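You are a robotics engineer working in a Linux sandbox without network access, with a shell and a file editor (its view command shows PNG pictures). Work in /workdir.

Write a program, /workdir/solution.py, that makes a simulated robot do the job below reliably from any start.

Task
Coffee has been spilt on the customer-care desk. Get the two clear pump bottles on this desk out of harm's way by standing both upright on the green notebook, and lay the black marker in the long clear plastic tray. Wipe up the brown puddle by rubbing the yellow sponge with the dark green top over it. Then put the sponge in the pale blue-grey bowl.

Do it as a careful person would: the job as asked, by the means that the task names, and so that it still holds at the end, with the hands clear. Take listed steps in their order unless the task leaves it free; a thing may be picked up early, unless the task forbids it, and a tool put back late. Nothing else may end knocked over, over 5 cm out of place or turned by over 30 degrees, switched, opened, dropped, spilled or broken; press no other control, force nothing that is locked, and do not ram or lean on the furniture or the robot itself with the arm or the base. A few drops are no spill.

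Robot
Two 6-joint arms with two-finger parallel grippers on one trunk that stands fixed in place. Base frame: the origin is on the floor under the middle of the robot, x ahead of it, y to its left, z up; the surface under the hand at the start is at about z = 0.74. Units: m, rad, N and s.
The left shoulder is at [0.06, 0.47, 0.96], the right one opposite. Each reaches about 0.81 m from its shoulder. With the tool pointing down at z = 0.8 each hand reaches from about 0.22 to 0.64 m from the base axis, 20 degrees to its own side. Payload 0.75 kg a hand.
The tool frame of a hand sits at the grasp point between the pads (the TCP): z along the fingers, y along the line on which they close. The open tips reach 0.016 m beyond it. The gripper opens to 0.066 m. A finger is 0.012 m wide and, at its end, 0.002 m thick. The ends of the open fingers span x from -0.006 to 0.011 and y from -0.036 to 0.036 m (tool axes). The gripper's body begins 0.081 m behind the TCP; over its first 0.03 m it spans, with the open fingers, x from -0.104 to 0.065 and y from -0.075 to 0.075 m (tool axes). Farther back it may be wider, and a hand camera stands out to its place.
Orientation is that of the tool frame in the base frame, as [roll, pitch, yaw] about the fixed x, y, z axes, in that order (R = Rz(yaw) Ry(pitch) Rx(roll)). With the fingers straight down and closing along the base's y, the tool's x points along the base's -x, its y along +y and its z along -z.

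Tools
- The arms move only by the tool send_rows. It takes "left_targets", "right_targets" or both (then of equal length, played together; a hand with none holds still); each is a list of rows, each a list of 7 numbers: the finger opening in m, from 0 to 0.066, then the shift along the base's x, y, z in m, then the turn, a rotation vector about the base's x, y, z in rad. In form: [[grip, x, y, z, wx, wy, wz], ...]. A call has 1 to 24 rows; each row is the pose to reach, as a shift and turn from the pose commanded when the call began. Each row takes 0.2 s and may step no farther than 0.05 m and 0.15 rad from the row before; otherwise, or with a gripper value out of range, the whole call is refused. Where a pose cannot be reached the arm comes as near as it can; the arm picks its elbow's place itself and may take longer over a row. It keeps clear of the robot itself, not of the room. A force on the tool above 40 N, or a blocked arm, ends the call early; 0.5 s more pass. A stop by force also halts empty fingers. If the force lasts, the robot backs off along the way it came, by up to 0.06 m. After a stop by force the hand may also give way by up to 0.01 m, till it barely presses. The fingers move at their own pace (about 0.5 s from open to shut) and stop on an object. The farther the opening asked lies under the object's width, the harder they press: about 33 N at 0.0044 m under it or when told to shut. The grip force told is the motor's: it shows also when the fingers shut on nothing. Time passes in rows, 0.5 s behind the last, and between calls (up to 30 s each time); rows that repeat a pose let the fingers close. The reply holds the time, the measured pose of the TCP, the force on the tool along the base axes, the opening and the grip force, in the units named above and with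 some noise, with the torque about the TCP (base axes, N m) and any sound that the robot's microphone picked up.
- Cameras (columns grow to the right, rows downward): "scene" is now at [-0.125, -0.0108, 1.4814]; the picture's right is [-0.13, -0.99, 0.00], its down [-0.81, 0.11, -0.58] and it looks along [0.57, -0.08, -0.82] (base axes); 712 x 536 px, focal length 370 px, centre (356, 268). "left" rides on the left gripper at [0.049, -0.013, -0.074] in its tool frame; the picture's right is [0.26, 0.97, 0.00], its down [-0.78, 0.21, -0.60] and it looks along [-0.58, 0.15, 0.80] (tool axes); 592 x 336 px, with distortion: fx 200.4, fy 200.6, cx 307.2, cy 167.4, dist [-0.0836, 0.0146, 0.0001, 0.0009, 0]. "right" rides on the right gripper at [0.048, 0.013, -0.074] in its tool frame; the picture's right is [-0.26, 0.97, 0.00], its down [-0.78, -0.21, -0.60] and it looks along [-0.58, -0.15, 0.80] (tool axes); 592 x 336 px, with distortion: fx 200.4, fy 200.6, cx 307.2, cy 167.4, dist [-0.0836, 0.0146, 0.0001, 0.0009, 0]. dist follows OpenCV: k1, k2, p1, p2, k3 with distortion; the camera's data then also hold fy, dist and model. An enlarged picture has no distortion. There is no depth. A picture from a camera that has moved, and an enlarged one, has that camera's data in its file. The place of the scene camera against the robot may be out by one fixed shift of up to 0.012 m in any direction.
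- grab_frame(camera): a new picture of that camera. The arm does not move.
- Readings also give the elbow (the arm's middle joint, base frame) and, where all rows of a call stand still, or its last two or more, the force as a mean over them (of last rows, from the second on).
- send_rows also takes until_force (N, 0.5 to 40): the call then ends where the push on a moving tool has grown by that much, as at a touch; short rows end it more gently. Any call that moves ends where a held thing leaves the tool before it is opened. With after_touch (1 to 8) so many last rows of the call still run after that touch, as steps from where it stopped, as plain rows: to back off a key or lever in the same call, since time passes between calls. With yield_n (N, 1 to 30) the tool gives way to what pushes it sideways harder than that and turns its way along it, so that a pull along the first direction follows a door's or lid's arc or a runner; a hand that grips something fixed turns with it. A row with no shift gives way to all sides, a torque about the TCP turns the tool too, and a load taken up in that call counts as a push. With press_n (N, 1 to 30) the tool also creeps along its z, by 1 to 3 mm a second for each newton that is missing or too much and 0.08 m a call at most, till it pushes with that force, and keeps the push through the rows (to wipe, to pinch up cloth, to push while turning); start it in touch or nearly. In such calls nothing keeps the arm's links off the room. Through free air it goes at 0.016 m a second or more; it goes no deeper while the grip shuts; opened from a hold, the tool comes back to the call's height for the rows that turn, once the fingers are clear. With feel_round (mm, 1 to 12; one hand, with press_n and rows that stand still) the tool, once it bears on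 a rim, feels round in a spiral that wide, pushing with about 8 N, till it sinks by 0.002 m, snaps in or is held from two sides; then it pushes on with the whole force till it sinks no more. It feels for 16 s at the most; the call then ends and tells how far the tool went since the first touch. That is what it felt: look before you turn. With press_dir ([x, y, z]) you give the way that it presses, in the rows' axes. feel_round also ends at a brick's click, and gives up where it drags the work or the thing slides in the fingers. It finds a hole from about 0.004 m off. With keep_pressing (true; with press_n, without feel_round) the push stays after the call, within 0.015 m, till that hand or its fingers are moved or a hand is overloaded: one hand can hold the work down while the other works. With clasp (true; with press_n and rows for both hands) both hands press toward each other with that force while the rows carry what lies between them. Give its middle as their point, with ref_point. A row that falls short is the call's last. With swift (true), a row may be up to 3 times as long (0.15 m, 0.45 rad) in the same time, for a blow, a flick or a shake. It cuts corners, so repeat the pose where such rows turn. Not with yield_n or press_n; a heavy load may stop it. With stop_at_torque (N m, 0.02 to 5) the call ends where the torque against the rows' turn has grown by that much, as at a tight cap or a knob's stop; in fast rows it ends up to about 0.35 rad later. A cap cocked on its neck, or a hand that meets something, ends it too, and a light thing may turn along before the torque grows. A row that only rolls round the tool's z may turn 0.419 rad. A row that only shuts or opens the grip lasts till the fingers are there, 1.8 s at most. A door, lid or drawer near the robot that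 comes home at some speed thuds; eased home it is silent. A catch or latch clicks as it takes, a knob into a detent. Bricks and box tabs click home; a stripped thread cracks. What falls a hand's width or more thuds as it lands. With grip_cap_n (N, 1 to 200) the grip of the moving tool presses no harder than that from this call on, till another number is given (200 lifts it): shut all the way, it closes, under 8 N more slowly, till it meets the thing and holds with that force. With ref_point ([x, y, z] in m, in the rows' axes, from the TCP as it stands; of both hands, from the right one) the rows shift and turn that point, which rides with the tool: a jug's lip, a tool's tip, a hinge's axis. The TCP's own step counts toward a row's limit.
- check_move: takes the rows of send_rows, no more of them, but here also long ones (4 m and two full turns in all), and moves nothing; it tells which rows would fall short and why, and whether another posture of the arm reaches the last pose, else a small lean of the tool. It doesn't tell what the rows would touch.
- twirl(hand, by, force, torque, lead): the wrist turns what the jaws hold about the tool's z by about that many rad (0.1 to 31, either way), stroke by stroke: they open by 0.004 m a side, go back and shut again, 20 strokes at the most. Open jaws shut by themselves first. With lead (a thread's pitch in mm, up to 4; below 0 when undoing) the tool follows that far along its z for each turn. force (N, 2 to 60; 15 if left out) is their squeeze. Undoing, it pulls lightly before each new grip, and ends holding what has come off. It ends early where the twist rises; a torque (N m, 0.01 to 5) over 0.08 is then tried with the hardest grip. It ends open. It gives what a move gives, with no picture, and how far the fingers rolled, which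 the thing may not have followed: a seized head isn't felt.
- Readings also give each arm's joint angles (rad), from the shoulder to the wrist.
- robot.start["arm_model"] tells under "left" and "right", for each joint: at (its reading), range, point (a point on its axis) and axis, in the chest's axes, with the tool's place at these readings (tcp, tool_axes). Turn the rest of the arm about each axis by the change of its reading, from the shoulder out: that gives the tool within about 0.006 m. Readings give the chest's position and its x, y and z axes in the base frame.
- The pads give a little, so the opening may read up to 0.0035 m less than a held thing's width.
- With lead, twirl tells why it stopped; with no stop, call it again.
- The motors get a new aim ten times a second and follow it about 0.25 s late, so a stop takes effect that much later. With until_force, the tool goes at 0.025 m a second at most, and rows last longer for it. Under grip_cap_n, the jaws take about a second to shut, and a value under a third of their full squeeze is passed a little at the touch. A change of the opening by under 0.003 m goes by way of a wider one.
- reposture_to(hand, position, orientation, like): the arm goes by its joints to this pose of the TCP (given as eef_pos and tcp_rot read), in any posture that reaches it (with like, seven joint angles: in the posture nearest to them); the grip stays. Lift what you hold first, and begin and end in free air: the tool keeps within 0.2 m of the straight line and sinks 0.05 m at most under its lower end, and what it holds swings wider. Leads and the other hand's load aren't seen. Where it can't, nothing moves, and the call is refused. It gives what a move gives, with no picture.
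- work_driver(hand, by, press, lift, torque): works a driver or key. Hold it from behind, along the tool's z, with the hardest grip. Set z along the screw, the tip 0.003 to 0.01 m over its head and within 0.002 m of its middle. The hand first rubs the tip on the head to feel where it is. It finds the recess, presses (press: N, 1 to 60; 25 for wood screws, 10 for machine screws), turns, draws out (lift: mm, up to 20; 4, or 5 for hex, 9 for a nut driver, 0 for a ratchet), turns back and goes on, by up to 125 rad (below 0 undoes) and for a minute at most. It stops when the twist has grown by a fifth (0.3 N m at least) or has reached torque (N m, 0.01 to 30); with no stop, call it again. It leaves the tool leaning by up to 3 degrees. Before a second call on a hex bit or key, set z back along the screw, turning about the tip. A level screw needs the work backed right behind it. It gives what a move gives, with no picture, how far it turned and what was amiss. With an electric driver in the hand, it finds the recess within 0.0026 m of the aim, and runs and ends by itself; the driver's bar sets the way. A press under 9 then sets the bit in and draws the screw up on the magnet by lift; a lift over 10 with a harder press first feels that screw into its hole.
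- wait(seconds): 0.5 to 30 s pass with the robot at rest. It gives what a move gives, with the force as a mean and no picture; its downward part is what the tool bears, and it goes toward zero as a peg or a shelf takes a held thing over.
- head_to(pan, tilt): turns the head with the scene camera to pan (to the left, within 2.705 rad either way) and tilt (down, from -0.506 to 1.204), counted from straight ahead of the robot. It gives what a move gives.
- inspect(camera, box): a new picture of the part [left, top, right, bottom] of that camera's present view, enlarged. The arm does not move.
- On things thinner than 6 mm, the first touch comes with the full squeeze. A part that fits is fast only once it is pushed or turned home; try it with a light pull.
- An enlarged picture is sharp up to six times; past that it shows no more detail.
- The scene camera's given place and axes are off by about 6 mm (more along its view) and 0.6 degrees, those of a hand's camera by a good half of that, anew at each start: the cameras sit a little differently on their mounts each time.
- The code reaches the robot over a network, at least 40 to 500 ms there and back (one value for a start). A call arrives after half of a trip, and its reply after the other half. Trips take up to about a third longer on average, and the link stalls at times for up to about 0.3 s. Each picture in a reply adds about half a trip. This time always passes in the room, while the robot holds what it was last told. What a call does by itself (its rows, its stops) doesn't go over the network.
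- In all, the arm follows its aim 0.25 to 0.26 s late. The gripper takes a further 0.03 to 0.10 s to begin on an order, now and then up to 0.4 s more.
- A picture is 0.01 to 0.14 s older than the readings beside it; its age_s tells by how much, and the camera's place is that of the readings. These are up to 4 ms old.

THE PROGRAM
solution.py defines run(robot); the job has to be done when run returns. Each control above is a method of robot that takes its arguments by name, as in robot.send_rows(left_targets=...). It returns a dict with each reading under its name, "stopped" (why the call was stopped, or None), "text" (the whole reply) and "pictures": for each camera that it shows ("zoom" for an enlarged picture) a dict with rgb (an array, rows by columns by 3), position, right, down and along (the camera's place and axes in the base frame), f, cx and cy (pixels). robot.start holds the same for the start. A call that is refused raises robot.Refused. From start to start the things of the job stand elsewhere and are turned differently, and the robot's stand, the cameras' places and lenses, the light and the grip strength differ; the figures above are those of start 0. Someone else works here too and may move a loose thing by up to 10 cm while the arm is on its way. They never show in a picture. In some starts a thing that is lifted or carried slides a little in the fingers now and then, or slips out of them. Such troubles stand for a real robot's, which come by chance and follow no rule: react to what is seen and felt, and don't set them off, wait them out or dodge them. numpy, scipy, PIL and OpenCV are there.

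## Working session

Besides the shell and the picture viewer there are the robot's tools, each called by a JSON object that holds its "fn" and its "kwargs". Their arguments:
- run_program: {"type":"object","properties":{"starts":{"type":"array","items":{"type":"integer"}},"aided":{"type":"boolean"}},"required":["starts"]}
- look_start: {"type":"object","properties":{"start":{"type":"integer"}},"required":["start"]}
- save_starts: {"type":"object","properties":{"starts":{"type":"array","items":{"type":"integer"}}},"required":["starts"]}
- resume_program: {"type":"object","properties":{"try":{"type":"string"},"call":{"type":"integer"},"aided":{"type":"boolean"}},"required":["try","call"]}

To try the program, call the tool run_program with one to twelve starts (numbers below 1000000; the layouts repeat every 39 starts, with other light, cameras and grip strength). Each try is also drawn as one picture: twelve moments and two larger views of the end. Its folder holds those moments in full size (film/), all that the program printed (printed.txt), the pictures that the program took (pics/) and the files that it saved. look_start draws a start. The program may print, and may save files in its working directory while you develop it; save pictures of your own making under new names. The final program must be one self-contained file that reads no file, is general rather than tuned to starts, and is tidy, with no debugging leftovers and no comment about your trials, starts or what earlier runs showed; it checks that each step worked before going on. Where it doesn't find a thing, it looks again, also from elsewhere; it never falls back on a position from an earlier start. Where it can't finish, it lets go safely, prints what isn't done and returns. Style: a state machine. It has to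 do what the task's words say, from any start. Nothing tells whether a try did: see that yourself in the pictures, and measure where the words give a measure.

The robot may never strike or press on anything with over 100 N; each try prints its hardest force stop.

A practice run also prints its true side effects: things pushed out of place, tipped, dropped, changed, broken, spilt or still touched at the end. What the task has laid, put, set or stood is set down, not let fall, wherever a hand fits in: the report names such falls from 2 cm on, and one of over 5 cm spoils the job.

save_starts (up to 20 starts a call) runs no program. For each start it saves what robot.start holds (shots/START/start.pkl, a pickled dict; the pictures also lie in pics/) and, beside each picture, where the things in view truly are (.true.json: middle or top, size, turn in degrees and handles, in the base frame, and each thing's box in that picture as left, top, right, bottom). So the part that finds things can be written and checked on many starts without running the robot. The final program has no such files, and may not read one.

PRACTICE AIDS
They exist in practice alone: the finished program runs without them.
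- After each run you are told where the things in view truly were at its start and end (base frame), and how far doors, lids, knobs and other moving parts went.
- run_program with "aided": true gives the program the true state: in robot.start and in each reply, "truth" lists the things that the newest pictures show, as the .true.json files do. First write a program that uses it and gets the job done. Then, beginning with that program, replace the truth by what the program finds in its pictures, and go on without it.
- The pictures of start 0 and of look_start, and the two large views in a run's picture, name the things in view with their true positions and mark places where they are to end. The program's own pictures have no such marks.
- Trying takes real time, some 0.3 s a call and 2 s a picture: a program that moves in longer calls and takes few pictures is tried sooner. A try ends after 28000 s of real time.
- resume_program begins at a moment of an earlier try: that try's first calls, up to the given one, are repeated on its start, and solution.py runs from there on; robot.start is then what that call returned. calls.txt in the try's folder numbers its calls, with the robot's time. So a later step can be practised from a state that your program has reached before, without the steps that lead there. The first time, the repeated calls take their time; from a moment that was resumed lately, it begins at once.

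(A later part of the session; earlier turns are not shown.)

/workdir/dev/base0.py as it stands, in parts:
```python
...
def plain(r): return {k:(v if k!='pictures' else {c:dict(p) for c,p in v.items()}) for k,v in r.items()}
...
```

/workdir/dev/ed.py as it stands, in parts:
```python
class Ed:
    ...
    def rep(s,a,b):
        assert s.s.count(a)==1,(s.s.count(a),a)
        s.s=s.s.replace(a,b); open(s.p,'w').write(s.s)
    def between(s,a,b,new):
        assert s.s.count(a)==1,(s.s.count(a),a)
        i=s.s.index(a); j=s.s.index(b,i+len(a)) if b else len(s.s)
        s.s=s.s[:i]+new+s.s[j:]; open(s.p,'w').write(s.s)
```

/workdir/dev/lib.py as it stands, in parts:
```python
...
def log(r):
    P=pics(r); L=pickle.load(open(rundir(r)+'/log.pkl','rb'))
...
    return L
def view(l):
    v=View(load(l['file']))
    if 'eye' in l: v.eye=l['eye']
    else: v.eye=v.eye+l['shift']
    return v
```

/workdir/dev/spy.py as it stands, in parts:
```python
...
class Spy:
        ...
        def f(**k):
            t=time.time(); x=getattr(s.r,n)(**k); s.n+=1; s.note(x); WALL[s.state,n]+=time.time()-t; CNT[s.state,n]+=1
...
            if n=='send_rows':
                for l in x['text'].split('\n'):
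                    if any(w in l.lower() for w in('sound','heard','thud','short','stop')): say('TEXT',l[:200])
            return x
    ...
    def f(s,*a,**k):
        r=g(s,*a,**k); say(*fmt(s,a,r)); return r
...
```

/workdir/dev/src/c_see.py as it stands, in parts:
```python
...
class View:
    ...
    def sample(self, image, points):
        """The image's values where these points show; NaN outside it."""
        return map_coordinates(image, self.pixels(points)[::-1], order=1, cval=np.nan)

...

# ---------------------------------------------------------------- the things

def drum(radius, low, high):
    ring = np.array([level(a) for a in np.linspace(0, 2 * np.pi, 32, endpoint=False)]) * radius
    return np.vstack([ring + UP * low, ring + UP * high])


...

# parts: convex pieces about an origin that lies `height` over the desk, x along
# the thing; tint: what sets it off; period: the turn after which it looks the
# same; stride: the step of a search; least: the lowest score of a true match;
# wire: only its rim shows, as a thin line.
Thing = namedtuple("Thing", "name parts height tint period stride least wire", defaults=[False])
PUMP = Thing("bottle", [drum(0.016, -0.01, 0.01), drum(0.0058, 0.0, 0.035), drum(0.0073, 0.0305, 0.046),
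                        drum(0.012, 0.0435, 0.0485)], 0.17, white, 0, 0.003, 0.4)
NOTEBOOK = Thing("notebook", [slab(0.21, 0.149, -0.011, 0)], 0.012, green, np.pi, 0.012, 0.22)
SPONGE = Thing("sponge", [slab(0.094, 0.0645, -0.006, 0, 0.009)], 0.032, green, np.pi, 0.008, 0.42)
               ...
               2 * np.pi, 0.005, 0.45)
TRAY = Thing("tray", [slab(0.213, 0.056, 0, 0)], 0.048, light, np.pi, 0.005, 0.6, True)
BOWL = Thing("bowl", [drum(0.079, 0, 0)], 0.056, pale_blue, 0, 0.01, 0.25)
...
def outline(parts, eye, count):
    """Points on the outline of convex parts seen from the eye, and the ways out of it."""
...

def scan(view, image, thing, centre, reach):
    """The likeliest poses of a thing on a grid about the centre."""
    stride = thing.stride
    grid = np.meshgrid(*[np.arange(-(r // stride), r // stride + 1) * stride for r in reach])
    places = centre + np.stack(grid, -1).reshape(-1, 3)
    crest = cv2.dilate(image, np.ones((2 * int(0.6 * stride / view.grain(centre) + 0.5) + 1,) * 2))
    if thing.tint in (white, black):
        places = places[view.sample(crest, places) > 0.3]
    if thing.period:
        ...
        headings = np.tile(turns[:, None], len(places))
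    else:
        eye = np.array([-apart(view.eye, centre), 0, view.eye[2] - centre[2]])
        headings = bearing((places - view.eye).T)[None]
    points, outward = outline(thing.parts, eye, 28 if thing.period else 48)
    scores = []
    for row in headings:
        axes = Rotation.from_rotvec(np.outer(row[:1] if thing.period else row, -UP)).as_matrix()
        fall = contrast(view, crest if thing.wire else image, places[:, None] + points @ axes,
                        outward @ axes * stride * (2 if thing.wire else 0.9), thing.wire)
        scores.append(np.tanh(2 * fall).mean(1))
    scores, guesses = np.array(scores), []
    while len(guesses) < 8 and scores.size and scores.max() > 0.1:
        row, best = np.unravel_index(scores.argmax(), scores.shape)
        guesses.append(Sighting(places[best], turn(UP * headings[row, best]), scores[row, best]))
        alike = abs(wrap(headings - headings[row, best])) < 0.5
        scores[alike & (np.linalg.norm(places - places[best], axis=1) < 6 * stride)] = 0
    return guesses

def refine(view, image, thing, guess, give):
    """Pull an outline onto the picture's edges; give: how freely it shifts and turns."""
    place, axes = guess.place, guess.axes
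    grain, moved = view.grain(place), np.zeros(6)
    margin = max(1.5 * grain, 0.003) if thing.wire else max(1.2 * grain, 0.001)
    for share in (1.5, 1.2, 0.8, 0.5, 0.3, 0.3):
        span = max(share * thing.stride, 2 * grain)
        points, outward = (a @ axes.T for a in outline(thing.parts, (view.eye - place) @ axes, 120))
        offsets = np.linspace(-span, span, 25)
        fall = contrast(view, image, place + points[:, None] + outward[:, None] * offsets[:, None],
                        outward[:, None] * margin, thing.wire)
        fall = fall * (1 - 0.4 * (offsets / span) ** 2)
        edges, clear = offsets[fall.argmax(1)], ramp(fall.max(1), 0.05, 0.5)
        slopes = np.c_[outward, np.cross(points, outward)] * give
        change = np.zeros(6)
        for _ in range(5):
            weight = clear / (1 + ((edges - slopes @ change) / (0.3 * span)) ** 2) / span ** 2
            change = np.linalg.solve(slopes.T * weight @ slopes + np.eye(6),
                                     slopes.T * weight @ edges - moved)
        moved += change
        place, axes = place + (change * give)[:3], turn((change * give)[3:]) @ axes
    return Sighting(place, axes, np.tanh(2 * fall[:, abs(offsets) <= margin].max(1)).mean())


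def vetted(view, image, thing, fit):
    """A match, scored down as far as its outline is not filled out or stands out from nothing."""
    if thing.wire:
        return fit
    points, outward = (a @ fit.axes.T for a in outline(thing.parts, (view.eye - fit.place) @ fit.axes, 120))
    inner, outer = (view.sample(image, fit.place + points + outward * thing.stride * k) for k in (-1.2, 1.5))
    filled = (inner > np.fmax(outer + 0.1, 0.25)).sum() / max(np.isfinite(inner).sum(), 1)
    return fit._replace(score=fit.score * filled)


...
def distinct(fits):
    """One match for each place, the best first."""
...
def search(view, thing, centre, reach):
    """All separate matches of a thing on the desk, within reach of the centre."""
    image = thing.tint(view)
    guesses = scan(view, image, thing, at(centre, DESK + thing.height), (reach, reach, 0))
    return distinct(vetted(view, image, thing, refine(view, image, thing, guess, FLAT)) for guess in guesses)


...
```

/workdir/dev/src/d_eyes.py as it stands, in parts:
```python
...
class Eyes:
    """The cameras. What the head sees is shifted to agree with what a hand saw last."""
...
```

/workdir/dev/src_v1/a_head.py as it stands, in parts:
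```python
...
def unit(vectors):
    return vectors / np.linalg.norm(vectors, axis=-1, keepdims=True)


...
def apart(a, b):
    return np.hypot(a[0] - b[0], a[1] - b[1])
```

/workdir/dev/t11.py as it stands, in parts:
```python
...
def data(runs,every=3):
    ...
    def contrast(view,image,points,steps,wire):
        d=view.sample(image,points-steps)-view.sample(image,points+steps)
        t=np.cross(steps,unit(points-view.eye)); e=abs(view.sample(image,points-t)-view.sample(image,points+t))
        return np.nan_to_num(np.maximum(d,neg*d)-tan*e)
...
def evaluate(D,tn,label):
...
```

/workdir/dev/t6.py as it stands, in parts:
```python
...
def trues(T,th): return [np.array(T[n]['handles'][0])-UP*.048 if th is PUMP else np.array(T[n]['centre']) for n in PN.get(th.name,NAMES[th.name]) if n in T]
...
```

```bash
cd /workdir/dev; cat src/f_job.py
```

```text
# ---------------------------------------------------------------- the job

BOTTLES, MARKING, WIPING, STOWING = GOALS = (
    "standing both bottles on the notebook", "laying the marker in the tray",
    "wiping up the puddle", "putting the sponge in the bowl")
TRIES = {BOTTLES: 8, MARKING: 6, WIPING: 6, STOWING: 5}
MOST_WIPES = 5
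SPONGE_GRIP = 0.038


class Job:
    """The state machine: each state does one step and returns the next state."""

    def __init__(self, robot):
        self.robot = robot
        self.arms = [Arm(robot, "left"), Arm(robot, "right")]
        self.eyes = Eyes(robot)
        self.goal, self.tries = BOTTLES, Counter()
        self.held = EMPTY
        self.grasp = self.collar = self.puddle = self.stains = None
        self.sag = 0.0
        self.wipes = 0

    def run(self):
        state = self.begin
        while state:
            try:
                state = state()
            except (Setback, self.robot.Refused) as trouble:
                print(f"Setback in {state.__name__}: {trouble}")
                self.tries["setbacks"] += 1
                if self.tries["setbacks"] > 16:
                    state = self.give_up
                else:
                    state = self.recover

    # ------------------------------------------------------------ helpers

    def obstacles(self, *but):
        return np.vstack([PLATE] + [posts(thing, seen) for thing in THINGS
                                    if not any(thing is other for other in but)
                                    for seen in self.eyes.known.get(thing.name, [])])

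    def travel(self, pose, *but):
        self.arm.go(*route(self.arm, pose, self.obstacles(*but), self.held),
                    step=0.02 if len(self.held) else 0.035)

    def park(self):
        for arm in self.arms:
            if np.linalg.norm(arm.place - arm.rest.place) > 0.03:
                self.arm, arm.grip = arm, OPEN
                self.travel(arm.rest)

    def view_from_hands(self):
        """Views of the desk from above, for what the head cannot see."""
        tiles = []
        for arm in self.arms:
            self.arm = arm
            self.travel(Pose(arm.rest.place * [1.2, 0.45, 1], np.radians(50)))
            tiles.append((self.eyes.hand_view(arm), arm.place * [1.2, 0.6, 1]))
            self.park()
        return tiles

    def home_in(self, thing, place, reach):
        seen = self.eyes.peer(self.arm, thing, place, reach)
        if seen is None:
            raise Setback(f"the hand does not see the {thing.name} where it was")
        return seen

    def check_grip(self, thing, narrowest, widest):
        if not narrowest < self.arm.gap < widest or self.arm.squeeze < 1:
            raise Setback(f"the fingers do not hold the {thing.name}")

    def let_go(self, opening, back):
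        """Open the fingers and draw them back along their length."""
        arm = self.arm
        self.held, arm.load = EMPTY, 0.0
        arm.go(arm.pose, learn=False)
        arm.jaws(opening)
        arm.go(within_reach(arm, shifted(arm.pose, -back * arm.axes[:, 2])), step=0.012)

    # ------------------------------------------------------------ deciding

    def begin(self):
        for arm in self.arms:
            self.eyes.hand_view(arm)
            arm.anchor()
            arm.go(within_reach(arm, arm.pose._replace(place=at(arm.place, 1.08))), arm.rest)
        return self.survey

    def survey(self):
        """Find everything with the hands clear, if need be from several places."""
        self.park()
        missing = THINGS
        for pan in (0.0, 0.35, -0.35):
            self.eyes.look(pan)
            missing = [thing for thing in missing if not self.eyes.find(thing, self.eyes.tiles)]
            if self.puddle is None and (wet := self.eyes.puddle()) is not None:
                self.puddle = wet - self.eyes.shift
            if not missing and self.puddle is not None:
                return self.decide
        tiles = self.view_from_hands()
        missing = [thing.name for thing in missing if not self.eyes.find(thing, tiles)]
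        if missing or self.puddle is None:
            self.tries["setbacks"] += 4
            raise Setback(f"not to be seen: {', '.join(missing) or 'puddle'}")
        return self.decide

    def decide(self):
        """Take up the first goal that is not met."""
        if self.bottles()[0]:
            self.goal, state = BOTTLES, self.fetch_bottle
        elif not self.marker_in_tray():
            self.goal, state = MARKING, self.fetch_marker
        elif self.needs_wiping():
            self.goal, state = WIPING, self.fetch_sponge
        elif apart(self.eyes[SPONGE].place, self.eyes[BOWL].place) > 0.03:
            self.goal, state = STOWING, self.fetch_sponge
        else:
            return self.finish
        self.tries[self.goal] += 1
        return state if self.tries[self.goal] <= TRIES[self.goal] else self.give_up

    @property
    def wet(self):
        return self.puddle + self.eyes.shift

    def bottles(self, skip=0):
        """The collars of the bottles that wait on the desk and of those on the notebook."""
        waiting, standing = [], []
        for seen in self.eyes.known[PUMP.name][skip:]:
            ray = seen.place - self.eyes.whole.eye
            raised = seen.place + ray * NOTEBOOK.height / ray[2]
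            if inset(self.eyes[NOTEBOOK], raised) > 0.025:
                standing.append(raised)
            else:
                waiting.append(seen.place)
        return waiting, standing

    def marker_in_tray(self):
        marker, tray = self.eyes[MARKER], self.eyes[TRAY]
        along, across, _ = abs((marker.place - tray.place) @ tray.axes)
        return along < 0.06 and across < 0.022 and abs(wrap(marker.heading - tray.heading, np.pi)) < 0.35

    def needs_wiping(self):
        if self.wipes:
            self.stains = self.eyes.stains(self.wet) - self.eyes.shift
        return self.wipes == 0 or (len(self.stains) > 12 and self.wipes < MOST_WIPES)

    def recover(self):
        """Set down whatever is held, right where it is, and draw the hand back."""
        arm = self.arm
        if len(self.held) and arm.gap > 0.006:
            arm.lower(arm.pose, self.grasp.place[2] - 0.005)
        self.let_go(max(arm.grip, min(arm.gap + 0.035, OPEN)), 0.07 if arm.place[2] < 1 else 0)
        return self.survey

    def give_up(self):
        if len(self.held):
            with suppress(Setback, self.robot.Refused):
                self.recover()
        print("Not done:", "; ".join(GOALS[GOALS.index(self.goal):]))

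    def finish(self):
        print(f"Not done: {WIPING}" if len(self.stains) > 12 else "The job is done.")

    # ------------------------------------------------------------ the bottles

    def plan_haul(self, waiting, standing, grip=None):
        return plan_bottles(self.arms, waiting, standing, self.eyes[NOTEBOOK], self.obstacles(PUMP, NOTEBOOK),
                            [self.wet.mean(0), self.eyes[SPONGE].place], grip)

    def fetch_bottle(self):
        """Close in on a bottle's collar, guided by the hand's camera, and grip it."""
        haul = self.plan_haul(*self.bottles())
        arm = self.arm = haul.arm
        self.eyes.known[PUMP.name].sort(key=lambda seen: apart(seen.place, haul.source))

        def before(collar, back):
            outward = level(bearing(collar - arm.shoulder))
            return Pose(collar + UP * 0.004 - outward * (back + 0.001), haul.pitch)

        self.travel(within_reach(arm, shifted(before(haul.source, 0.085), UP * 0.11)))
        if all(seen.score < 0.25 for seen in search(self.eyes.hand_view(arm), PUMP, haul.source, 0.042)):
            raise Setback("the bottle is no longer there")
        arm.go(shifted(before(haul.source, 0.075), UP * 0.02))
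        arm.go(before(haul.source, 0.06), step=0.012)
        collar = self.home_in(PUMP, haul.source, (0.036, 0.036, 0.021)).place
        self.eyes.agree(PUMP, collar)
        for back in (0.025, 0, 0, 0):
            arm.settle(before(collar, back), 0.004 if back else 0.002)
            collar = self.home_in(PUMP, collar, (0.015, 0.015, 0.009)).place
            if np.linalg.norm(arm.place - before(collar, 0).place) < 0.003:
                break
        self.grasp, self.collar, self.sag = arm.pose, collar - arm.place, 0.0
        arm.jaws(0.0)
        self.check_grip(PUMP, 0.025, 0.037)
        self.held, arm.load = HELD_BOTTLE, 3.0
        return self.carry_bottle

    def watch_bottle(self):
        """See how far the bottle has sunk in the fingers."""
        arm = self.arm
        self.check_grip(PUMP, 0.007, 0.04)
        seen = self.eyes.peer(arm, PUMP, arm.place + self.collar - UP * 0.018, (0.009, 0.009, 0.03))
        if seen:
            self.sag = max((arm.place + self.collar - seen.place)[2], 0.0)
        elif arm.gap < 0.025:
            self.sag = max(self.sag, 0.035)

    def bear_bottle(self, place):
        """Take the bottle to a place, keeping its foot just higher than the notebook."""
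        for _ in range(3):
            sag = self.sag
            self.arm.go(self.grasp._replace(place=at(place, self.grasp.place[2] + 0.029 + sag)), step=0.01)
            self.watch_bottle()
            if self.sag < sag + 0.005:
                break

    def carry_bottle(self):
        """Carry the bottle in short legs, as it may slide, till it hangs over the notebook."""
        arm, aimed_at = self.arm, None
        self.bear_bottle(arm.place)
        self.eyes.glance(PUMP, 1)
        for _ in range(4):
            if self.eyes.glance(NOTEBOOK) is aimed_at:
                break
            aimed_at = self.eyes[NOTEBOOK]
            waiting, standing = self.bottles(skip=1)
            spot = self.plan_haul([arm.place] + waiting, standing, (arm, self.grasp.pitch)).spot
            start, end = (self.grasp._replace(place=at(place, arm.place[2])) for place in (arm.place, spot))
            _, way = carry_way(arm, start, end, with_bottles(self.obstacles(PUMP, NOTEBOOK), waiting + standing))
            for pose in lined(way, 0.045):
                self.bear_bottle(pose.place)
        return self.stand_bottle

    def stand_bottle(self):
        arm = self.arm
        standing = self.grasp.place[2] + NOTEBOOK.height + self.sag
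        arm.lower(self.grasp._replace(place=at(arm.place, standing + 0.012)), standing - 0.02, give=0.003)
        self.eyes.known[PUMP.name][0] = self.eyes[PUMP]._replace(place=arm.place + self.collar)
        self.let_go(OPEN, 0.08)
        return self.survey

    # ------------------------------------------------------------ the marker

    def over_tray(self):
        tray = self.eyes[TRAY]
        return Stage([at(tray.place, 0.825)], both_ways(tray), self.obstacles(MARKER, TRAY), 0.02,
                     rolls=np.radians([0, 12, -12, 20, -20, 28, -28]))

    def fetch_marker(self):
        """Grip the marker by its middle, with the fingertips just off the desk."""
        marker = self.eyes[MARKER]
        pick = Stage([at(marker.place, z) for z in (0.76, 0.83)], both_ways(marker), self.obstacles(MARKER), 0.04)
        _, arm, pose = plan_grasp(self.arms, [pick, self.over_tray()])
        self.arm, arm.grip, heading = arm, 0.04, arm.heading(pose)
        self.travel(arm.facing(at(marker.place, 0.85) - 0.02 * level(heading), pose.pitch, heading))
        seen = self.home_in(MARKER, marker.place, (0.04, 0.04, 0))
        for height in (0.815, 0.79):
            heading += wrap(seen.heading - heading, np.pi)
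            arm.settle(arm.facing(at(seen.place, height), pose.pitch, heading), 0.004)
            seen = self.home_in(MARKER, seen.place, (0.015, 0.015, 0))
        self.eyes.agree(MARKER, at(seen.place, marker.place[2]))
        arm.lower(arm.facing(seen.place + UP * 0.02, pose.pitch, heading), 0.735, give=0.003)
        arm.go(shifted(arm.pose, UP * 0.0015), learn=False)
        self.grasp = arm.pose
        arm.jaws(0.0)
        self.check_grip(MARKER, 0.011, 0.025)
        self.held = HELD_MARKER
        return self.lay_marker

    def bring(self, thing, vessel, stage):
        """Take a held thing over a vessel, following the vessel if it is moved."""
        aimed_at = None
        for _ in range(4):
            if self.eyes.glance(vessel) is aimed_at:
                break
            aimed_at = self.eyes[vessel]
            _, pose = best_facing(self.arm, self.grasp.pitch, stage())
            self.travel(pose, thing)
        return pose

    def lay_marker(self):
        """Lower the marker as deep into the tray as the fingers can still open."""
        arm, desk = self.arm, self.grasp.place[2]
        arm.go(shifted(arm.pose, UP * 0.02), step=0.01)
        pose = self.bring(MARKER, TRAY, self.over_tray)
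        self.check_grip(MARKER, 0.011, 0.025)
        arm.settle(pose._replace(place=at(pose.place, desk + 0.055)))
        arm.lower(pose._replace(place=at(pose.place, desk + 0.038)), desk + 0.016 + 0.015 * abs(pose.roll))
        opening = arm.gap + 0.0055
        for _ in range(4):
            arm.jaws(opening)
            if arm.gap > opening - 0.0025 or arm.squeeze < 2:
                break
            arm.go(shifted(arm.pose, UP * 0.004), learn=False)
        self.eyes.known[MARKER.name] = [self.eyes[TRAY]]
        self.let_go(opening, 0.07)
        return self.survey

    # ------------------------------------------------------------ the sponge

    def over_puddle(self):
        places = [at(self.wet.mean(0) + 0.025 * level(way), 0.766) for way in ANY_WAY[::4]]
        return Stage(places, ANY_WAY, self.obstacles(SPONGE, NOTEBOOK), SPONGE_GRIP, HELD_SPONGE)

    def over_bowl(self):
        places = [at(self.eyes[BOWL].place, z) for z in (0.845, 0.772)]
        return Stage(places, ANY_WAY, self.obstacles(SPONGE, BOWL), OPEN)

    def fetch_sponge(self):
        """Centre the open fingers on the sponge, which only just fits between them, and grip it."""
        sponge = self.eyes[SPONGE]
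        pick = Stage([at(sponge.place, z) for z in (0.768, 0.83)], both_ways(sponge),
                     self.obstacles(SPONGE, NOTEBOOK), OPEN)
        _, arm, pose = plan_grasp(self.arms, [pick, self.over_bowl()] + [self.over_puddle()] * (self.goal == WIPING))
        self.arm, heading = arm, arm.heading(pose)
        self.travel(arm.facing(at(sponge.place, 0.86) - 0.01 * level(heading), pose.pitch, heading))
        seen = self.home_in(SPONGE, sponge.place, (0.04, 0.04, 0))
        for height in (0.045, 0.028, 0.028, 0.028):
            heading += wrap(seen.heading - heading, np.pi)
            arm.settle(arm.facing(seen.place + UP * height, pose.pitch, heading))
            seen = self.home_in(SPONGE, seen.place, (0.016, 0.016, 0))
            if height < 0.03 and abs((seen.place - arm.place) @ arm.axes[:, 1]) < 0.0012:
                break
        self.eyes.agree(SPONGE, at(seen.place, sponge.place[2]))
        arm.go(arm.facing(seen.place - UP * 0.004, pose.pitch, heading), step=0.005, learn=False)
        self.grasp = arm.pose
        arm.jaws(SPONGE_GRIP)
        self.check_grip(SPONGE, 0.03, 0.058)
        self.held = HELD_SPONGE
        arm.go(shifted(arm.pose, UP * 0.025), step=0.01)
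        return self.wipe if self.goal == WIPING else self.stow_sponge

    def wipe(self):
        """Press the sponge on the desk and rub it to and fro over all that is wet."""
        arm, desk = self.arm, self.grasp.place[2]
        wet = self.stains + self.eyes.shift if self.wipes else self.wet
        _, pose = best_facing(arm, self.grasp.pitch, self.over_puddle())
        middle = arm.facing(at(self.wet.mean(0), desk), pose.pitch, arm.heading(pose))
        strokes = plan_strokes(arm, middle, wet, self.obstacles(SPONGE))
        self.travel(shifted(strokes[0], UP * 0.025), SPONGE)
        arm.lower(shifted(strokes[0], UP * 0.012), desk - 0.018, give=0.003)
        press = UP * (arm.place[2] - 0.005 - desk)
        arm.go(*[shifted(pose, press) for pose in strokes], step=0.01, learn=False)
        arm.go(shifted(arm.pose, UP * 0.025), step=0.01, learn=False)
        self.wipes += 1
        return self.stow_sponge

    def stow_sponge(self):
        """Take the sponge over the bowl and, if the desk is clean, set it down inside."""
        desk = self.grasp.place[2]
        pose = self.bring(SPONGE, BOWL, self.over_bowl)
        self.eyes.hand_view(self.arm)
        if self.needs_wiping():
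            return self.wipe
        self.arm.lower(pose._replace(place=at(pose.place, desk + 0.02)), desk - 0.012, give=0.003)
        self.eyes.known[SPONGE.name] = [self.eyes[BOWL]]
        self.let_go(OPEN, 0.08)
        return self.survey


def run(robot):
    Job(robot).run()
```

```bash
cd /workdir/dev; cat spy.py build.sh ed.py lib.py t11.py t6.py t4.py; ls /workdir; ls /workdir/runs | tail -20
```

```text
# ---- development harness
import pickle, time, traceback
np.set_printoptions(precision=4,suppress=True,linewidth=200)
WALL=Counter(); CNT=Counter(); LOG=[]; OUT=open('out.txt','w',buffering=1); SPY=None
NAMES={'bottle':['front sanitizer bottle pump','back sanitizer bottle pump'],'notebook':['notebook'],'sponge':['sponge'],'marker':['marker'],'tray':['acrylic pen tray'],'bowl':['plastic bowl']}
def say(*a): print(SPY.n,*a,file=OUT)
class Spy:
    def __init__(s,r): s.r=r; s.start=r.start; s.Refused=r.Refused; s.T={}; s.n=0; s.last=r.start; s.note(r.start); s.state=''
    def note(s,x):
        for t in x.get('truth',[]):
            if 'centre' in t:
                o=s.T.get(t['name'])
                k=[k for k in('bottle','marker','sponge','notebook','bowl','tray') if t['name'].endswith(k)]
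                if o and k and np.linalg.norm(np.subtract(o['centre'],t['centre']))>.008 and s.state not in dict(bottle='carry_bottle stand_bottle',marker='lay_marker',sponge='wipe stow_sponge').get(k[0],'').split(): print(s.n,'MOVED',t['name'],o['centre'],t['centre'],t.get('tilt'),file=OUT)
                s.T[t['name']]=t
        if 'left_eef_pos' in x: s.last=x
    def __getattr__(s,n):
        def f(**k):
            t=time.time(); x=getattr(s.r,n)(**k); s.n+=1; s.note(x); WALL[s.state,n]+=time.time()-t; CNT[s.state,n]+=1
            if n in('inspect','grab_frame'): s.pic='%03d:%s'%(s.n,list(x['pictures'])[0])
            if n=='send_rows':
                for l in x['text'].split('\n'):
                    if any(w in l.lower() for w in('sound','heard','thud','short','stop')): say('TEXT',l[:200])
            return x
        return f
def trues(th): return [np.array(SPY.T[n]['handles'][0])-UP*.048 if th is PUMP else np.array(SPY.T[n]['centre']) for n in NAMES[th.name] if n in SPY.T]
def _note(view,thing,centre,reach,kind,F):
    tr=trues(thing)
    LOG.append(dict(pic=view.pic,eye=view.eye,thing=thing.name,centre=centre,reach=reach,kind=kind,T=dict(SPY.T),state=SPY.state,fits=[tuple(f) for f in F]))
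    if SPY.state!='survey': say(' see',view.pic,thing.name,*_fits(thing,F))
def _fits(thing,F):
    tr=trues(thing)
    return ['%.2f'%f.score for f in F[:3]]+([F[0].place,'h%.0f'%np.degrees(F[0].heading),'tilt%.1f'%np.degrees(np.arccos(min(1,F[0].axes[2,2])))] if F else [])+([np.round(1000*min((F[0].place-t for t in tr),key=np.linalg.norm))] if F and tr else [])
_search,_close,_vinit=search,close_up,View.__init__
def search(*a): F=_search(*a); _note(*a,'search',F); return F
def close_up(*a): f=_close(*a); _note(*a,'close',[f] if f else []); return f
def _vi(s,*a): _vinit(s,*a); s.pic=SPY.pic
View.__init__=_vi
def _wrap(cls,name,fmt):
    g=getattr(cls,name)
    def f(s,*a,**k):
        r=g(s,*a,**k); say(*fmt(s,a,r)); return r
    f.__name__=name; setattr(cls,name,f)
_wrap(Arm,'go',lambda s,a,r:('  go',s.side[0],a[-1].place,'p%.0f s%.0f'%(np.degrees(a[-1].pitch),np.degrees(a[-1].swing)),'n%d'%len(a),'err',np.round((s.place-a[-1].place)*1000,1),'F',SPY.last[s.side+'_ft_force'],'gap',s.gap,s.squeeze))
_wrap(Eyes,'find',lambda s,a,r:(' find',a[0].name,r,*_fits(a[0],s.known.get(a[0].name,[]))))
_wrap(Arm,'jaws',lambda s,a,r:(' jaws',a[0],'gap',s.gap,s.squeeze))
_wrap(Arm,'lower',lambda s,a,r:(' lower',r,s.place))
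_wrap(Eyes,'agree',lambda s,a,r:(' shift',s.shift))
_wrap(Eyes,'stains',lambda s,a,r:(LOG.append(dict(pic=SPY.pic,thing='stains',wet=a[0],shift=s.shift)) or ' stains',SPY.pic,len(r)))
_wrap(Eyes,'puddle',lambda s,a,r:(' puddle',SPY.pic,None if r is None else (len(r),r.mean(0))))
_wrap(Job,'watch_bottle',lambda s,a,r:(' sag %.4f'%s.sag,s.arm.gap))
def _state(name):
    g=getattr(Job,name)
    def f(s):
        SPY.state=name; say('STATE',name,'t=%.0f'%SPY.last['time'],'cpu %.0f'%time.process_time())
        try: return g(s)
        except Exception as e: say('SETBACK',repr(e)); raise
    f.__name__=name; setattr(Job,name,f)
for n in 'begin survey decide recover give_up finish fetch_bottle carry_bottle stand_bottle fetch_marker lay_marker fetch_sponge wipe stow_sponge'.split(): _state(n)
def run(robot):
    global SPY
    SPY=Spy(robot)
    try: Job(SPY).run()
    finally: pickle.dump(LOG,open('log.pkl','wb')); say('WALL',time.strftime('%H:%M:%S'),'cpu %.0f'%time.process_time(),*['%s/%s %d:%.0fs'%(k[0],k[1][:4],CNT[k],v) for k,v in WALL.items() if v>3])
cd /workdir/dev; cat src/*.py spy.py > ../solution.py; python -m py_compile ../solution.py; rm -rf ../__pycache__
class Ed:
    def __init__(s,p): s.p='/workdir/dev/'+p; s.s=open(s.p).read()
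    def rep(s,a,b):
        assert s.s.count(a)==1,(s.s.count(a),a)
        s.s=s.s.replace(a,b); open(s.p,'w').write(s.s)
    def between(s,a,b,new):
        assert s.s.count(a)==1,(s.s.count(a),a)
        i=s.s.index(a); j=s.s.index(b,i+len(a)) if b else len(s.s)
        s.s=s.s[:i]+new+s.s[j:]; open(s.p,'w').write(s.s)
import glob,pickle,sys,time
for f in sorted(glob.glob('/workdir/dev/src/*.py')): exec(compile(open(f).read(),f,'exec'))
from common import truth,start
from mont import mont
np.set_printoptions(precision=3,suppress=True,linewidth=200)
NAMES={'bottle':['front sanitizer bottle','back sanitizer bottle'],'notebook':['notebook'],'sponge':['sponge'],'marker':['marker'],'tray':['acrylic pen tray'],'bowl':['plastic bowl']}
def draw(im,v,th,s,col=(255,0,255)):
    p,o=outline(th.parts,(v.eye-s.place)@s.axes,60)
    for u in v.pixels(s.place+p@s.axes.T).T: cv2.circle(im,tuple(int(x) for x in np.round(u)),1,col,-1)
    cv2.putText(im,'%.2f'%s.score,tuple(int(x) for x in v.pixels(s.place)),0,.45,col,1)
import json,os
TH={t.name:t for t in THINGS}
def rundir(r): return sorted(glob.glob(f'/workdir/runs/{r}*'),key=len)[0]
def pics(r):
    """pictures in call order, keyed by call number"""
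    d=rundir(r); F=sorted((f for f in glob.glob(d+'/pics/*.png') if not os.path.basename(f).startswith('000')),key=lambda f:int(os.path.basename(f).split('_')[0]))
    C=[int(l.split()[0]) for l in open(d+'/calls.txt') if 'inspect' in l or 'grab_frame' in l]
    assert len(F)==len(C),(len(F),len(C)); return dict(zip(C,F))
def load(f):
    p=json.load(open(f[:-4]+'.json')); p['rgb']=cv2.imread(f)[...,::-1].copy(); return p
def log(r):
    P=pics(r); L=pickle.load(open(rundir(r)+'/log.pkl','rb'))
    for l in L: l['n']=int(l['pic'].split(':')[0]) if ':' in l['pic'] else int(l['pic'].split('_')[0])-1; l['file']=P[l['n']]
    return L
def view(l):
    v=View(load(l['file']))
    if 'eye' in l: v.eye=l['eye']
    else: v.eye=v.eye+l['shift']
    return v
import lib
from lib import *
def collars(T): return [np.array(T[n]['centre'])+UP*d for n,d in zip(NAMES['bottle'],(.0785,.0745)) if n in T]
def data(runs,every=3):
    D=[]
    for r in runs:
        groups=[]
        for l in log(r):
            if l['thing']=='bottle' and 'zoom' not in l['pic'] and l.get('kind')!='search':
                if l['reach'][0]>.03: groups.append([])
                groups[-1].append((l,min(collars(l['T']),key=lambda t:apart(t,l['centre']))))
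        for g in groups:
            good=[l['fits'][0][0]-t for l,t in g if l['fits'] and l['fits'][0][2]>(.795 if r<'014' else .55) and l['state']=='fetch_bottle']
            if not good: continue
            off=np.median(good,0)
            for i,(l,t) in enumerate(g):
                kind='far' if l['reach'][0]>.03 else 'near' if l['state']=='fetch_bottle' else 'held'
                if kind!='held' or i%every==0: D.append((r,l['n'],kind,view(l),t+off,l['reach']))
    return D
def variant(neg,tan):
    def contrast(view,image,points,steps,wire):
        d=view.sample(image,points-steps)-view.sample(image,points+steps)
        t=np.cross(steps,unit(points-view.eye)); e=abs(view.sample(image,points-t)-view.sample(image,points+t))
        return np.nan_to_num(np.maximum(d,neg*d)-tan*e)
    return contrast
def tint(kc,kl,cap,k2):
    return lambda v: np.minimum(v.ratio(2,0),.4)*kc+kl*np.log(np.minimum(v.rgb.min(2),cap*v.bright)+30)+k2*np.log(v.rgb.min(2)+30)
def evaluate(D,tn,label):
    R={'far':[],'near':[],'held':[]}; bad=[]
    for r,n,kind,vw,t,reach in D:
        im=tn(vw); c=t-UP*.018*(kind=='held')+[.001,.0013,.001]
        F=[refine(vw,im,PUMP,g,LOOSE) for g in scan(vw,im,PUMP._replace(tint=None),c,np.minimum(reach,[.024,.024,1]))]
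        ok=lambda f: np.linalg.norm(vw.pixels(f.place)-vw.pixels(t))*vw.grain(t)<.0065 and np.linalg.norm(f.place-t)<.014
        R[kind].append((max([f.score for f in F if ok(f)],default=0),max([f.score for f in F if not ok(f)],default=0)))
        if R[kind][-1][0]<=R[kind][-1][1]: bad.append('%s:%d'%(r[9:],n))
    print(label,*['%s true %.2f/%.2f false %.2f/%.2f wrong %d |'%(k,np.min(a,0)[0],np.mean(a,0)[0],np.mean(a,0)[1],np.max(a,0)[1],sum(x[0]<=x[1] for x in a)) for k,a in R.items()],*bad[:7],flush=True)
if __name__=='__main__':
  D=data(['011','013_start2','013_start3','013_start14','013_start29']); print(len(D))
  for t in ((4,0,1,3),(8,3,.4,0),(8,3,.3,.7),(14,3,.3,1)):
    for v in ((1,1),(0,.7),(-.6,1)):
        lib.contrast=variant(*v); evaluate(D,tint(*t),(t,v))
from lib import *
PN={'bottle':['front sanitizer bottle pump','back sanitizer bottle pump']}
def trues(T,th): return [np.array(T[n]['handles'][0])-UP*.048 if th is PUMP else np.array(T[n]['centre']) for n in PN.get(th.name,NAMES[th.name]) if n in T]
if __name__=='__main__':
  for s in (10,14,17,26,29,36):
    L=[l for l in log(f'012_start{s}') if l['thing']=='tile']; line=f'{s}'
    V=[view(l) for l in L]; T=L[0]['T']
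    for th in THINGS:
        t=time.time(); F=distinct([f for v,tile in zip(V,Eyes.TILES) for f in search(v,th,at(tile,DESK+th.height),(.3,.33,0))]); tr=trues(T,th)
        good=[max([f.score for f in F if apart(f.place,c)<.035],default=0) for c in tr]
        bad=max([f.score for f in F if all(apart(f.place,c)>.035 for c in tr)],default=0)
        line+=f' | {th.name[:4]} '+','.join('%.2f'%g for g in good)+' (%.2f) %.1fs'%(bad,time.time()-t)
    print(line)
from lib import *
class R: start=start(0); Refused=KeyError
for s in map(int,sys.argv[1:]) if len(sys.argv)>1 else range(39):
    J=Job(R); T=truth(s); tr=T.get('acrylic pen tray')
    if tr is None: continue
    S=lambda n,d=0:Sighting(np.array(T[n]['centre']),turn(UP*np.radians(T[n].get('yaw',0)+d)),1)
    pud=np.array(tr['centre'])+turn(UP*np.radians(tr['yaw']-180))@[.028,.3,0]; J.puddle=pud[None]
    k=np.array(T['sponge']['corners']); d=max(k[1]-k[0],k[2]-k[1],key=lambda d:np.hypot(*d[:2])); sp=S('sponge',np.degrees(bearing(d)))
    nb=S('notebook',90); bw=S('plastic bowl'); ty=S('acrylic pen tray'); mk=Sighting(S('marker').place,ty.axes@turn(UP*DOWN),1)
    B=[S(n).place for n in NAMES['bottle']]; J.eyes.known=dict(notebook=[nb],bowl=[bw],tray=[ty],marker=[mk],sponge=[sp])
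    t=time.time(); h=J.plan_haul(B,[]); rest=[b for b in B if b is not h.source]; h2=J.plan_haul(rest,[h.spot])
    f=lambda h:'%s %2.0f c%4.1f in%.3f st%.3f'%(h.arm.side[0],np.degrees(h.pitch),h.cost,inset(nb,h.spot),max(h.arm.stretch(Pose(at(p,.93),h.pitch,0)) for p in (h.source,h.spot)))
    J.eyes.known['bottle']=[Sighting(p,np.eye(3),1) for p in (h.spot,h2.spot)]
    m=plan_grasp(J.arms,[Stage([at(mk.place,z) for z in (.76,.83)],both_ways(mk),J.obstacles(MARKER),.04),J.over_tray()]); ro=best_facing(m[1],m[2].pitch,J.over_tray())[1]
    w=plan_grasp(J.arms,[Stage([at(sp.place,z) for z in (.768,.83)],both_ways(sp),J.obstacles(SPONGE,NOTEBOOK),OPEN),J.over_puddle(),J.over_bowl()])
    g=lambda m:'%s %2.0f sw%4.0f c%4.1f'%(m[1].side[0],np.degrees(m[2].pitch),np.degrees(m[2].swing),m[0])
    print(f'{s:2d}',f(h),'|',f(h2),'d%.3f'%apart(h.spot,h2.spot),'| mk',g(m),'r%.0f'%np.degrees(ro.roll),'| sp',g(w),'%.0fs'%(time.time()-t))
a=J.arms[1]
for p in (Pose(np.array([.4,0,.8]),1.2,.7,.3),Pose(np.array([.3,-.2,.9]),.5,0),Pose(np.array([.3,-.2,.8]),DOWN,-2,-.4)):
    pl,ax=a.forward(a.inverse(p)); a.read({'right_eef_pos':pl,'right_tcp_rot':Rotation.from_matrix(ax).as_euler('xyz'),'right_joint angles':0,'right_finger_gap':0,'right_gripper_force':0}); print(np.array(p[1:]),np.array(a.pose[1:]))
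dev
pics
runs
shots
solution.py
start0
004_start78
005_start0
006_start0
007_start0
007_start1
007_start20
008_start0
009_start39
010_start0
011_start1
012_start10
012_start14
012_start17
012_start26
012_start29
012_start36
013_start14
013_start2
013_start29
013_start3
```

```bash
cd /workdir/dev; cp -r src src_v2; cat > p1.py <<'EOF'
from ed import Ed
e=Ed('src/c_see.py')
e.rep('''# ---------------------------------------------------------------- the things
''','''def plain(view, image, points, steps):
    """How far the image falls off across each point by its step."""
    return np.nan_to_num(view.sample(image, points - steps) - view.sample(image, points + steps))


def shaded(view, image, points, steps):
    """The same for a thing that may be in shadow: any edge counts that runs along its outline."""
    fall = plain(view, image, points, steps)
    along = plain(view, image, points, np.cross(steps, unit(points - view.eye)))
    return np.maximum(fall, -SHADE * fall) - TANGENT * abs(along)


SHADE, TANGENT = 0.5, 1.0


def wire(view, image, points, steps):
    """The same for a thin line, from which the image falls off to both sides."""
    beside = np.maximum(view.sample(image, points - steps), view.sample(image, points + steps))
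    return np.nan_to_num(view.sample(image, points) - beside)


# ---------------------------------------------------------------- the things
''')
e.between('# parts: convex pieces','NOTEBOOK = ','''# parts: convex pieces about an origin that lies `height` over the desk, x along
# the thing; tint: what sets it off; period: the turn after which it looks the
# same; stride: the step of a search; least: the lowest score of a true match;
# edge: how its outline shows.
Thing = namedtuple("Thing", "name parts height tint period stride least edge", defaults=[plain])
PUMP = Thing("bottle", [drum(0.016, -0.01, 0.01), drum(0.0058, 0.0, 0.035), drum(0.0073, 0.0305, 0.046),
                        drum(0.012, 0.0435, 0.0485)], 0.17, white, 0, 0.003, 0.4, shaded)
''')
e.rep('0.005, 0.6, True)','0.005, 0.6, wire)')
e.between('def contrast(','def scan(','')
e.rep('''        fall = contrast(view, crest if thing.wire else image, places[:, None] + points @ axes,
                        outward @ axes * stride * (2 if thing.wire else 0.9), thing.wire)
''','''        fall = thing.edge(view, crest if thing.edge is wire else image, places[:, None] + points @ axes,
                          outward @ axes * stride * (2 if thing.edge is wire else 0.9))
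''')
e.rep('if thing.wire else max','if thing.edge is wire else max')
e.rep('''        fall = contrast(view, image, place + points[:, None] + outward[:, None] * offsets[:, None],
                        outward[:, None] * margin, thing.wire)
''','''        fall = thing.edge(view, image, place + points[:, None] + outward[:, None] * offsets[:, None],
                          outward[:, None] * margin)
''')
e.rep('    if thing.wire:\n','    if thing.edge is wire:\n')
EOF
python p1.py
cat > t13.py <<'EOF'
import lib
from t11 import *
from t6 import trues
from multiprocessing import Pool
D=data(['011','013_start2','013_start3','013_start14','013_start29'])
def head():
    line=''
    for s in (10,14,17,26,29,36):
        L=[l for l in log(f'012_start{s}') if l['thing']=='tile']; V=[view(l) for l in L]; T=L[0]['T']; th=PUMP
        F=distinct([f for v,tile in zip(V,Eyes.TILES) for f in search(v,th,tile,.32)]); tr=trues(T,th)
        good=[max([f.score for f in F if apart(f.place,c)<.035],default=0) for c in tr]
        bad=max([f.score for f in F if all(apart(f.place,c)>.035 for c in tr)],default=0)
        line+=f' | {s} '+','.join('%.2f'%g for g in good)+' (%.2f)'%bad
    return line
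def one(v):
    lib.SHADE,lib.TANGENT=v; evaluate(D,white,v); print(v,head(),flush=True)
with Pool(4) as p: p.map(one,[(-1,0),(0,.5),(0,1),(.3,.5),(.3,.7),(.3,1),(.6,.7),(.6,1)])
EOF
nproc; time OMP_NUM_THREADS=1 python t13.py
```

```text
2
(0, 1) far true 0.58/0.79 false 0.26/0.45 wrong 0 | near true 0.50/0.76 false 0.00/0.00 wrong 0 | held true 0.52/0.71 false 0.12/0.32 wrong 0 |
(-1, 0) far true 0.70/0.87 false 0.68/0.73 wrong 1 | near true 0.74/0.86 false 0.30/0.64 wrong 0 | held true 0.56/0.80 false 0.56/0.70 wrong 1 | 29:16 29:38
(0.3, 0.5) far true 0.71/0.86 false 0.56/0.71 wrong 0 | near true 0.63/0.85 false 0.34/0.69 wrong 0 | held true 0.71/0.82 false 0.44/0.53 wrong 0 |
(0, 0.5) far true 0.63/0.84 false 0.50/0.60 wrong 0 | near true 0.60/0.82 false 0.09/0.55 wrong 0 | held true 0.48/0.76 false 0.40/0.50 wrong 0 |
(0, 1)  | 10 0.70,0.74 (0.22) | 14 0.71,0.80 (0.25) | 17 0.66,0.73 (0.22) | 26 0.75,0.61 (0.17) | 29 0.79,0.64 (0.24) | 36 0.69,0.69 (0.17)
(0.3, 0.5)  | 10 0.77,0.81 (0.21) | 14 0.75,0.85 (0.29) | 17 0.72,0.79 (0.27) | 26 0.80,0.70 (0.17) | 29 0.83,0.72 (0.18) | 36 0.75,0.73 (0.26)
(-1, 0)  | 10 0.80,0.83 (0.21) | 14 0.80,0.89 (0.29) | 17 0.76,0.84 (0.29) | 26 0.84,0.75 (0.25) | 29 0.86,0.75 (0.25) | 36 0.81,0.77 (0.27)
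(0, 0.5)  | 10 0.75,0.80 (0.17) | 14 0.75,0.85 (0.26) | 17 0.72,0.79 (0.27) | 26 0.80,0.69 (0.21) | 29 0.81,0.70 (0.17) | 36 0.75,0.73 (0.20)
(0.3, 1) far true 0.65/0.81 false 0.40/0.57 wrong 0 | near true 0.49/0.78 false 0.04/0.40 wrong 0 | held true 0.62/0.75 false 0.20/0.36 wrong 0 |
(0.3, 0.7) far true 0.67/0.84 false 0.51/0.64 wrong 0 | near true 0.58/0.82 false 0.15/0.62 wrong 0 | held true 0.67/0.79 false 0.38/0.45 wrong 0 |
(0.6, 0.7) far true 0.72/0.86 false 0.60/0.70 wrong 0 | near true 0.65/0.85 false 0.35/0.68 wrong 0 | held true 0.74/0.83 false 0.43/0.51 wrong 0 |
(0.6, 1) far true 0.72/0.83 false 0.52/0.65 wrong 0 | near true 0.60/0.82 false 0.15/0.60 wrong 0 | held true 0.71/0.79 false 0.34/0.48 wrong 0 |
(0.3, 1)  | 10 0.71,0.75 (0.22) | 14 0.71,0.80 (0.22) | 17 0.66,0.73 (0.23) | 26 0.76,0.62 (0.21) | 29 0.77,0.67 (0.25) | 36 0.69,0.69 (0.22)
(0.3, 0.7)  | 10 0.74,0.79 (0.18) | 14 0.74,0.81 (0.23) | 17 0.70,0.77 (0.25) | 26 0.78,0.64 (0.19) | 29 0.80,0.69 (0.16) | 36 0.73,0.72 (0.25)
(0.6, 0.7)  | 10 0.74,0.80 (0.19) | 14 0.75,0.81 (0.24) | 17 0.70,0.77 (0.25) | 26 0.80,0.65 (0.15) | 29 0.81,0.72 (0.17) | 36 0.74,0.72 (0.27)
(0.6, 1)  | 10 0.72,0.77 (0.23) | 14 0.70,0.80 (0.23) | 17 0.66,0.73 (0.22) | 26 0.76,0.61 (0.18) | 29 0.79,0.68 (0.26) | 36 0.70,0.70 (0.25)
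real	1m18.064s
user	2m12.816s
sys	0m17.790s
```

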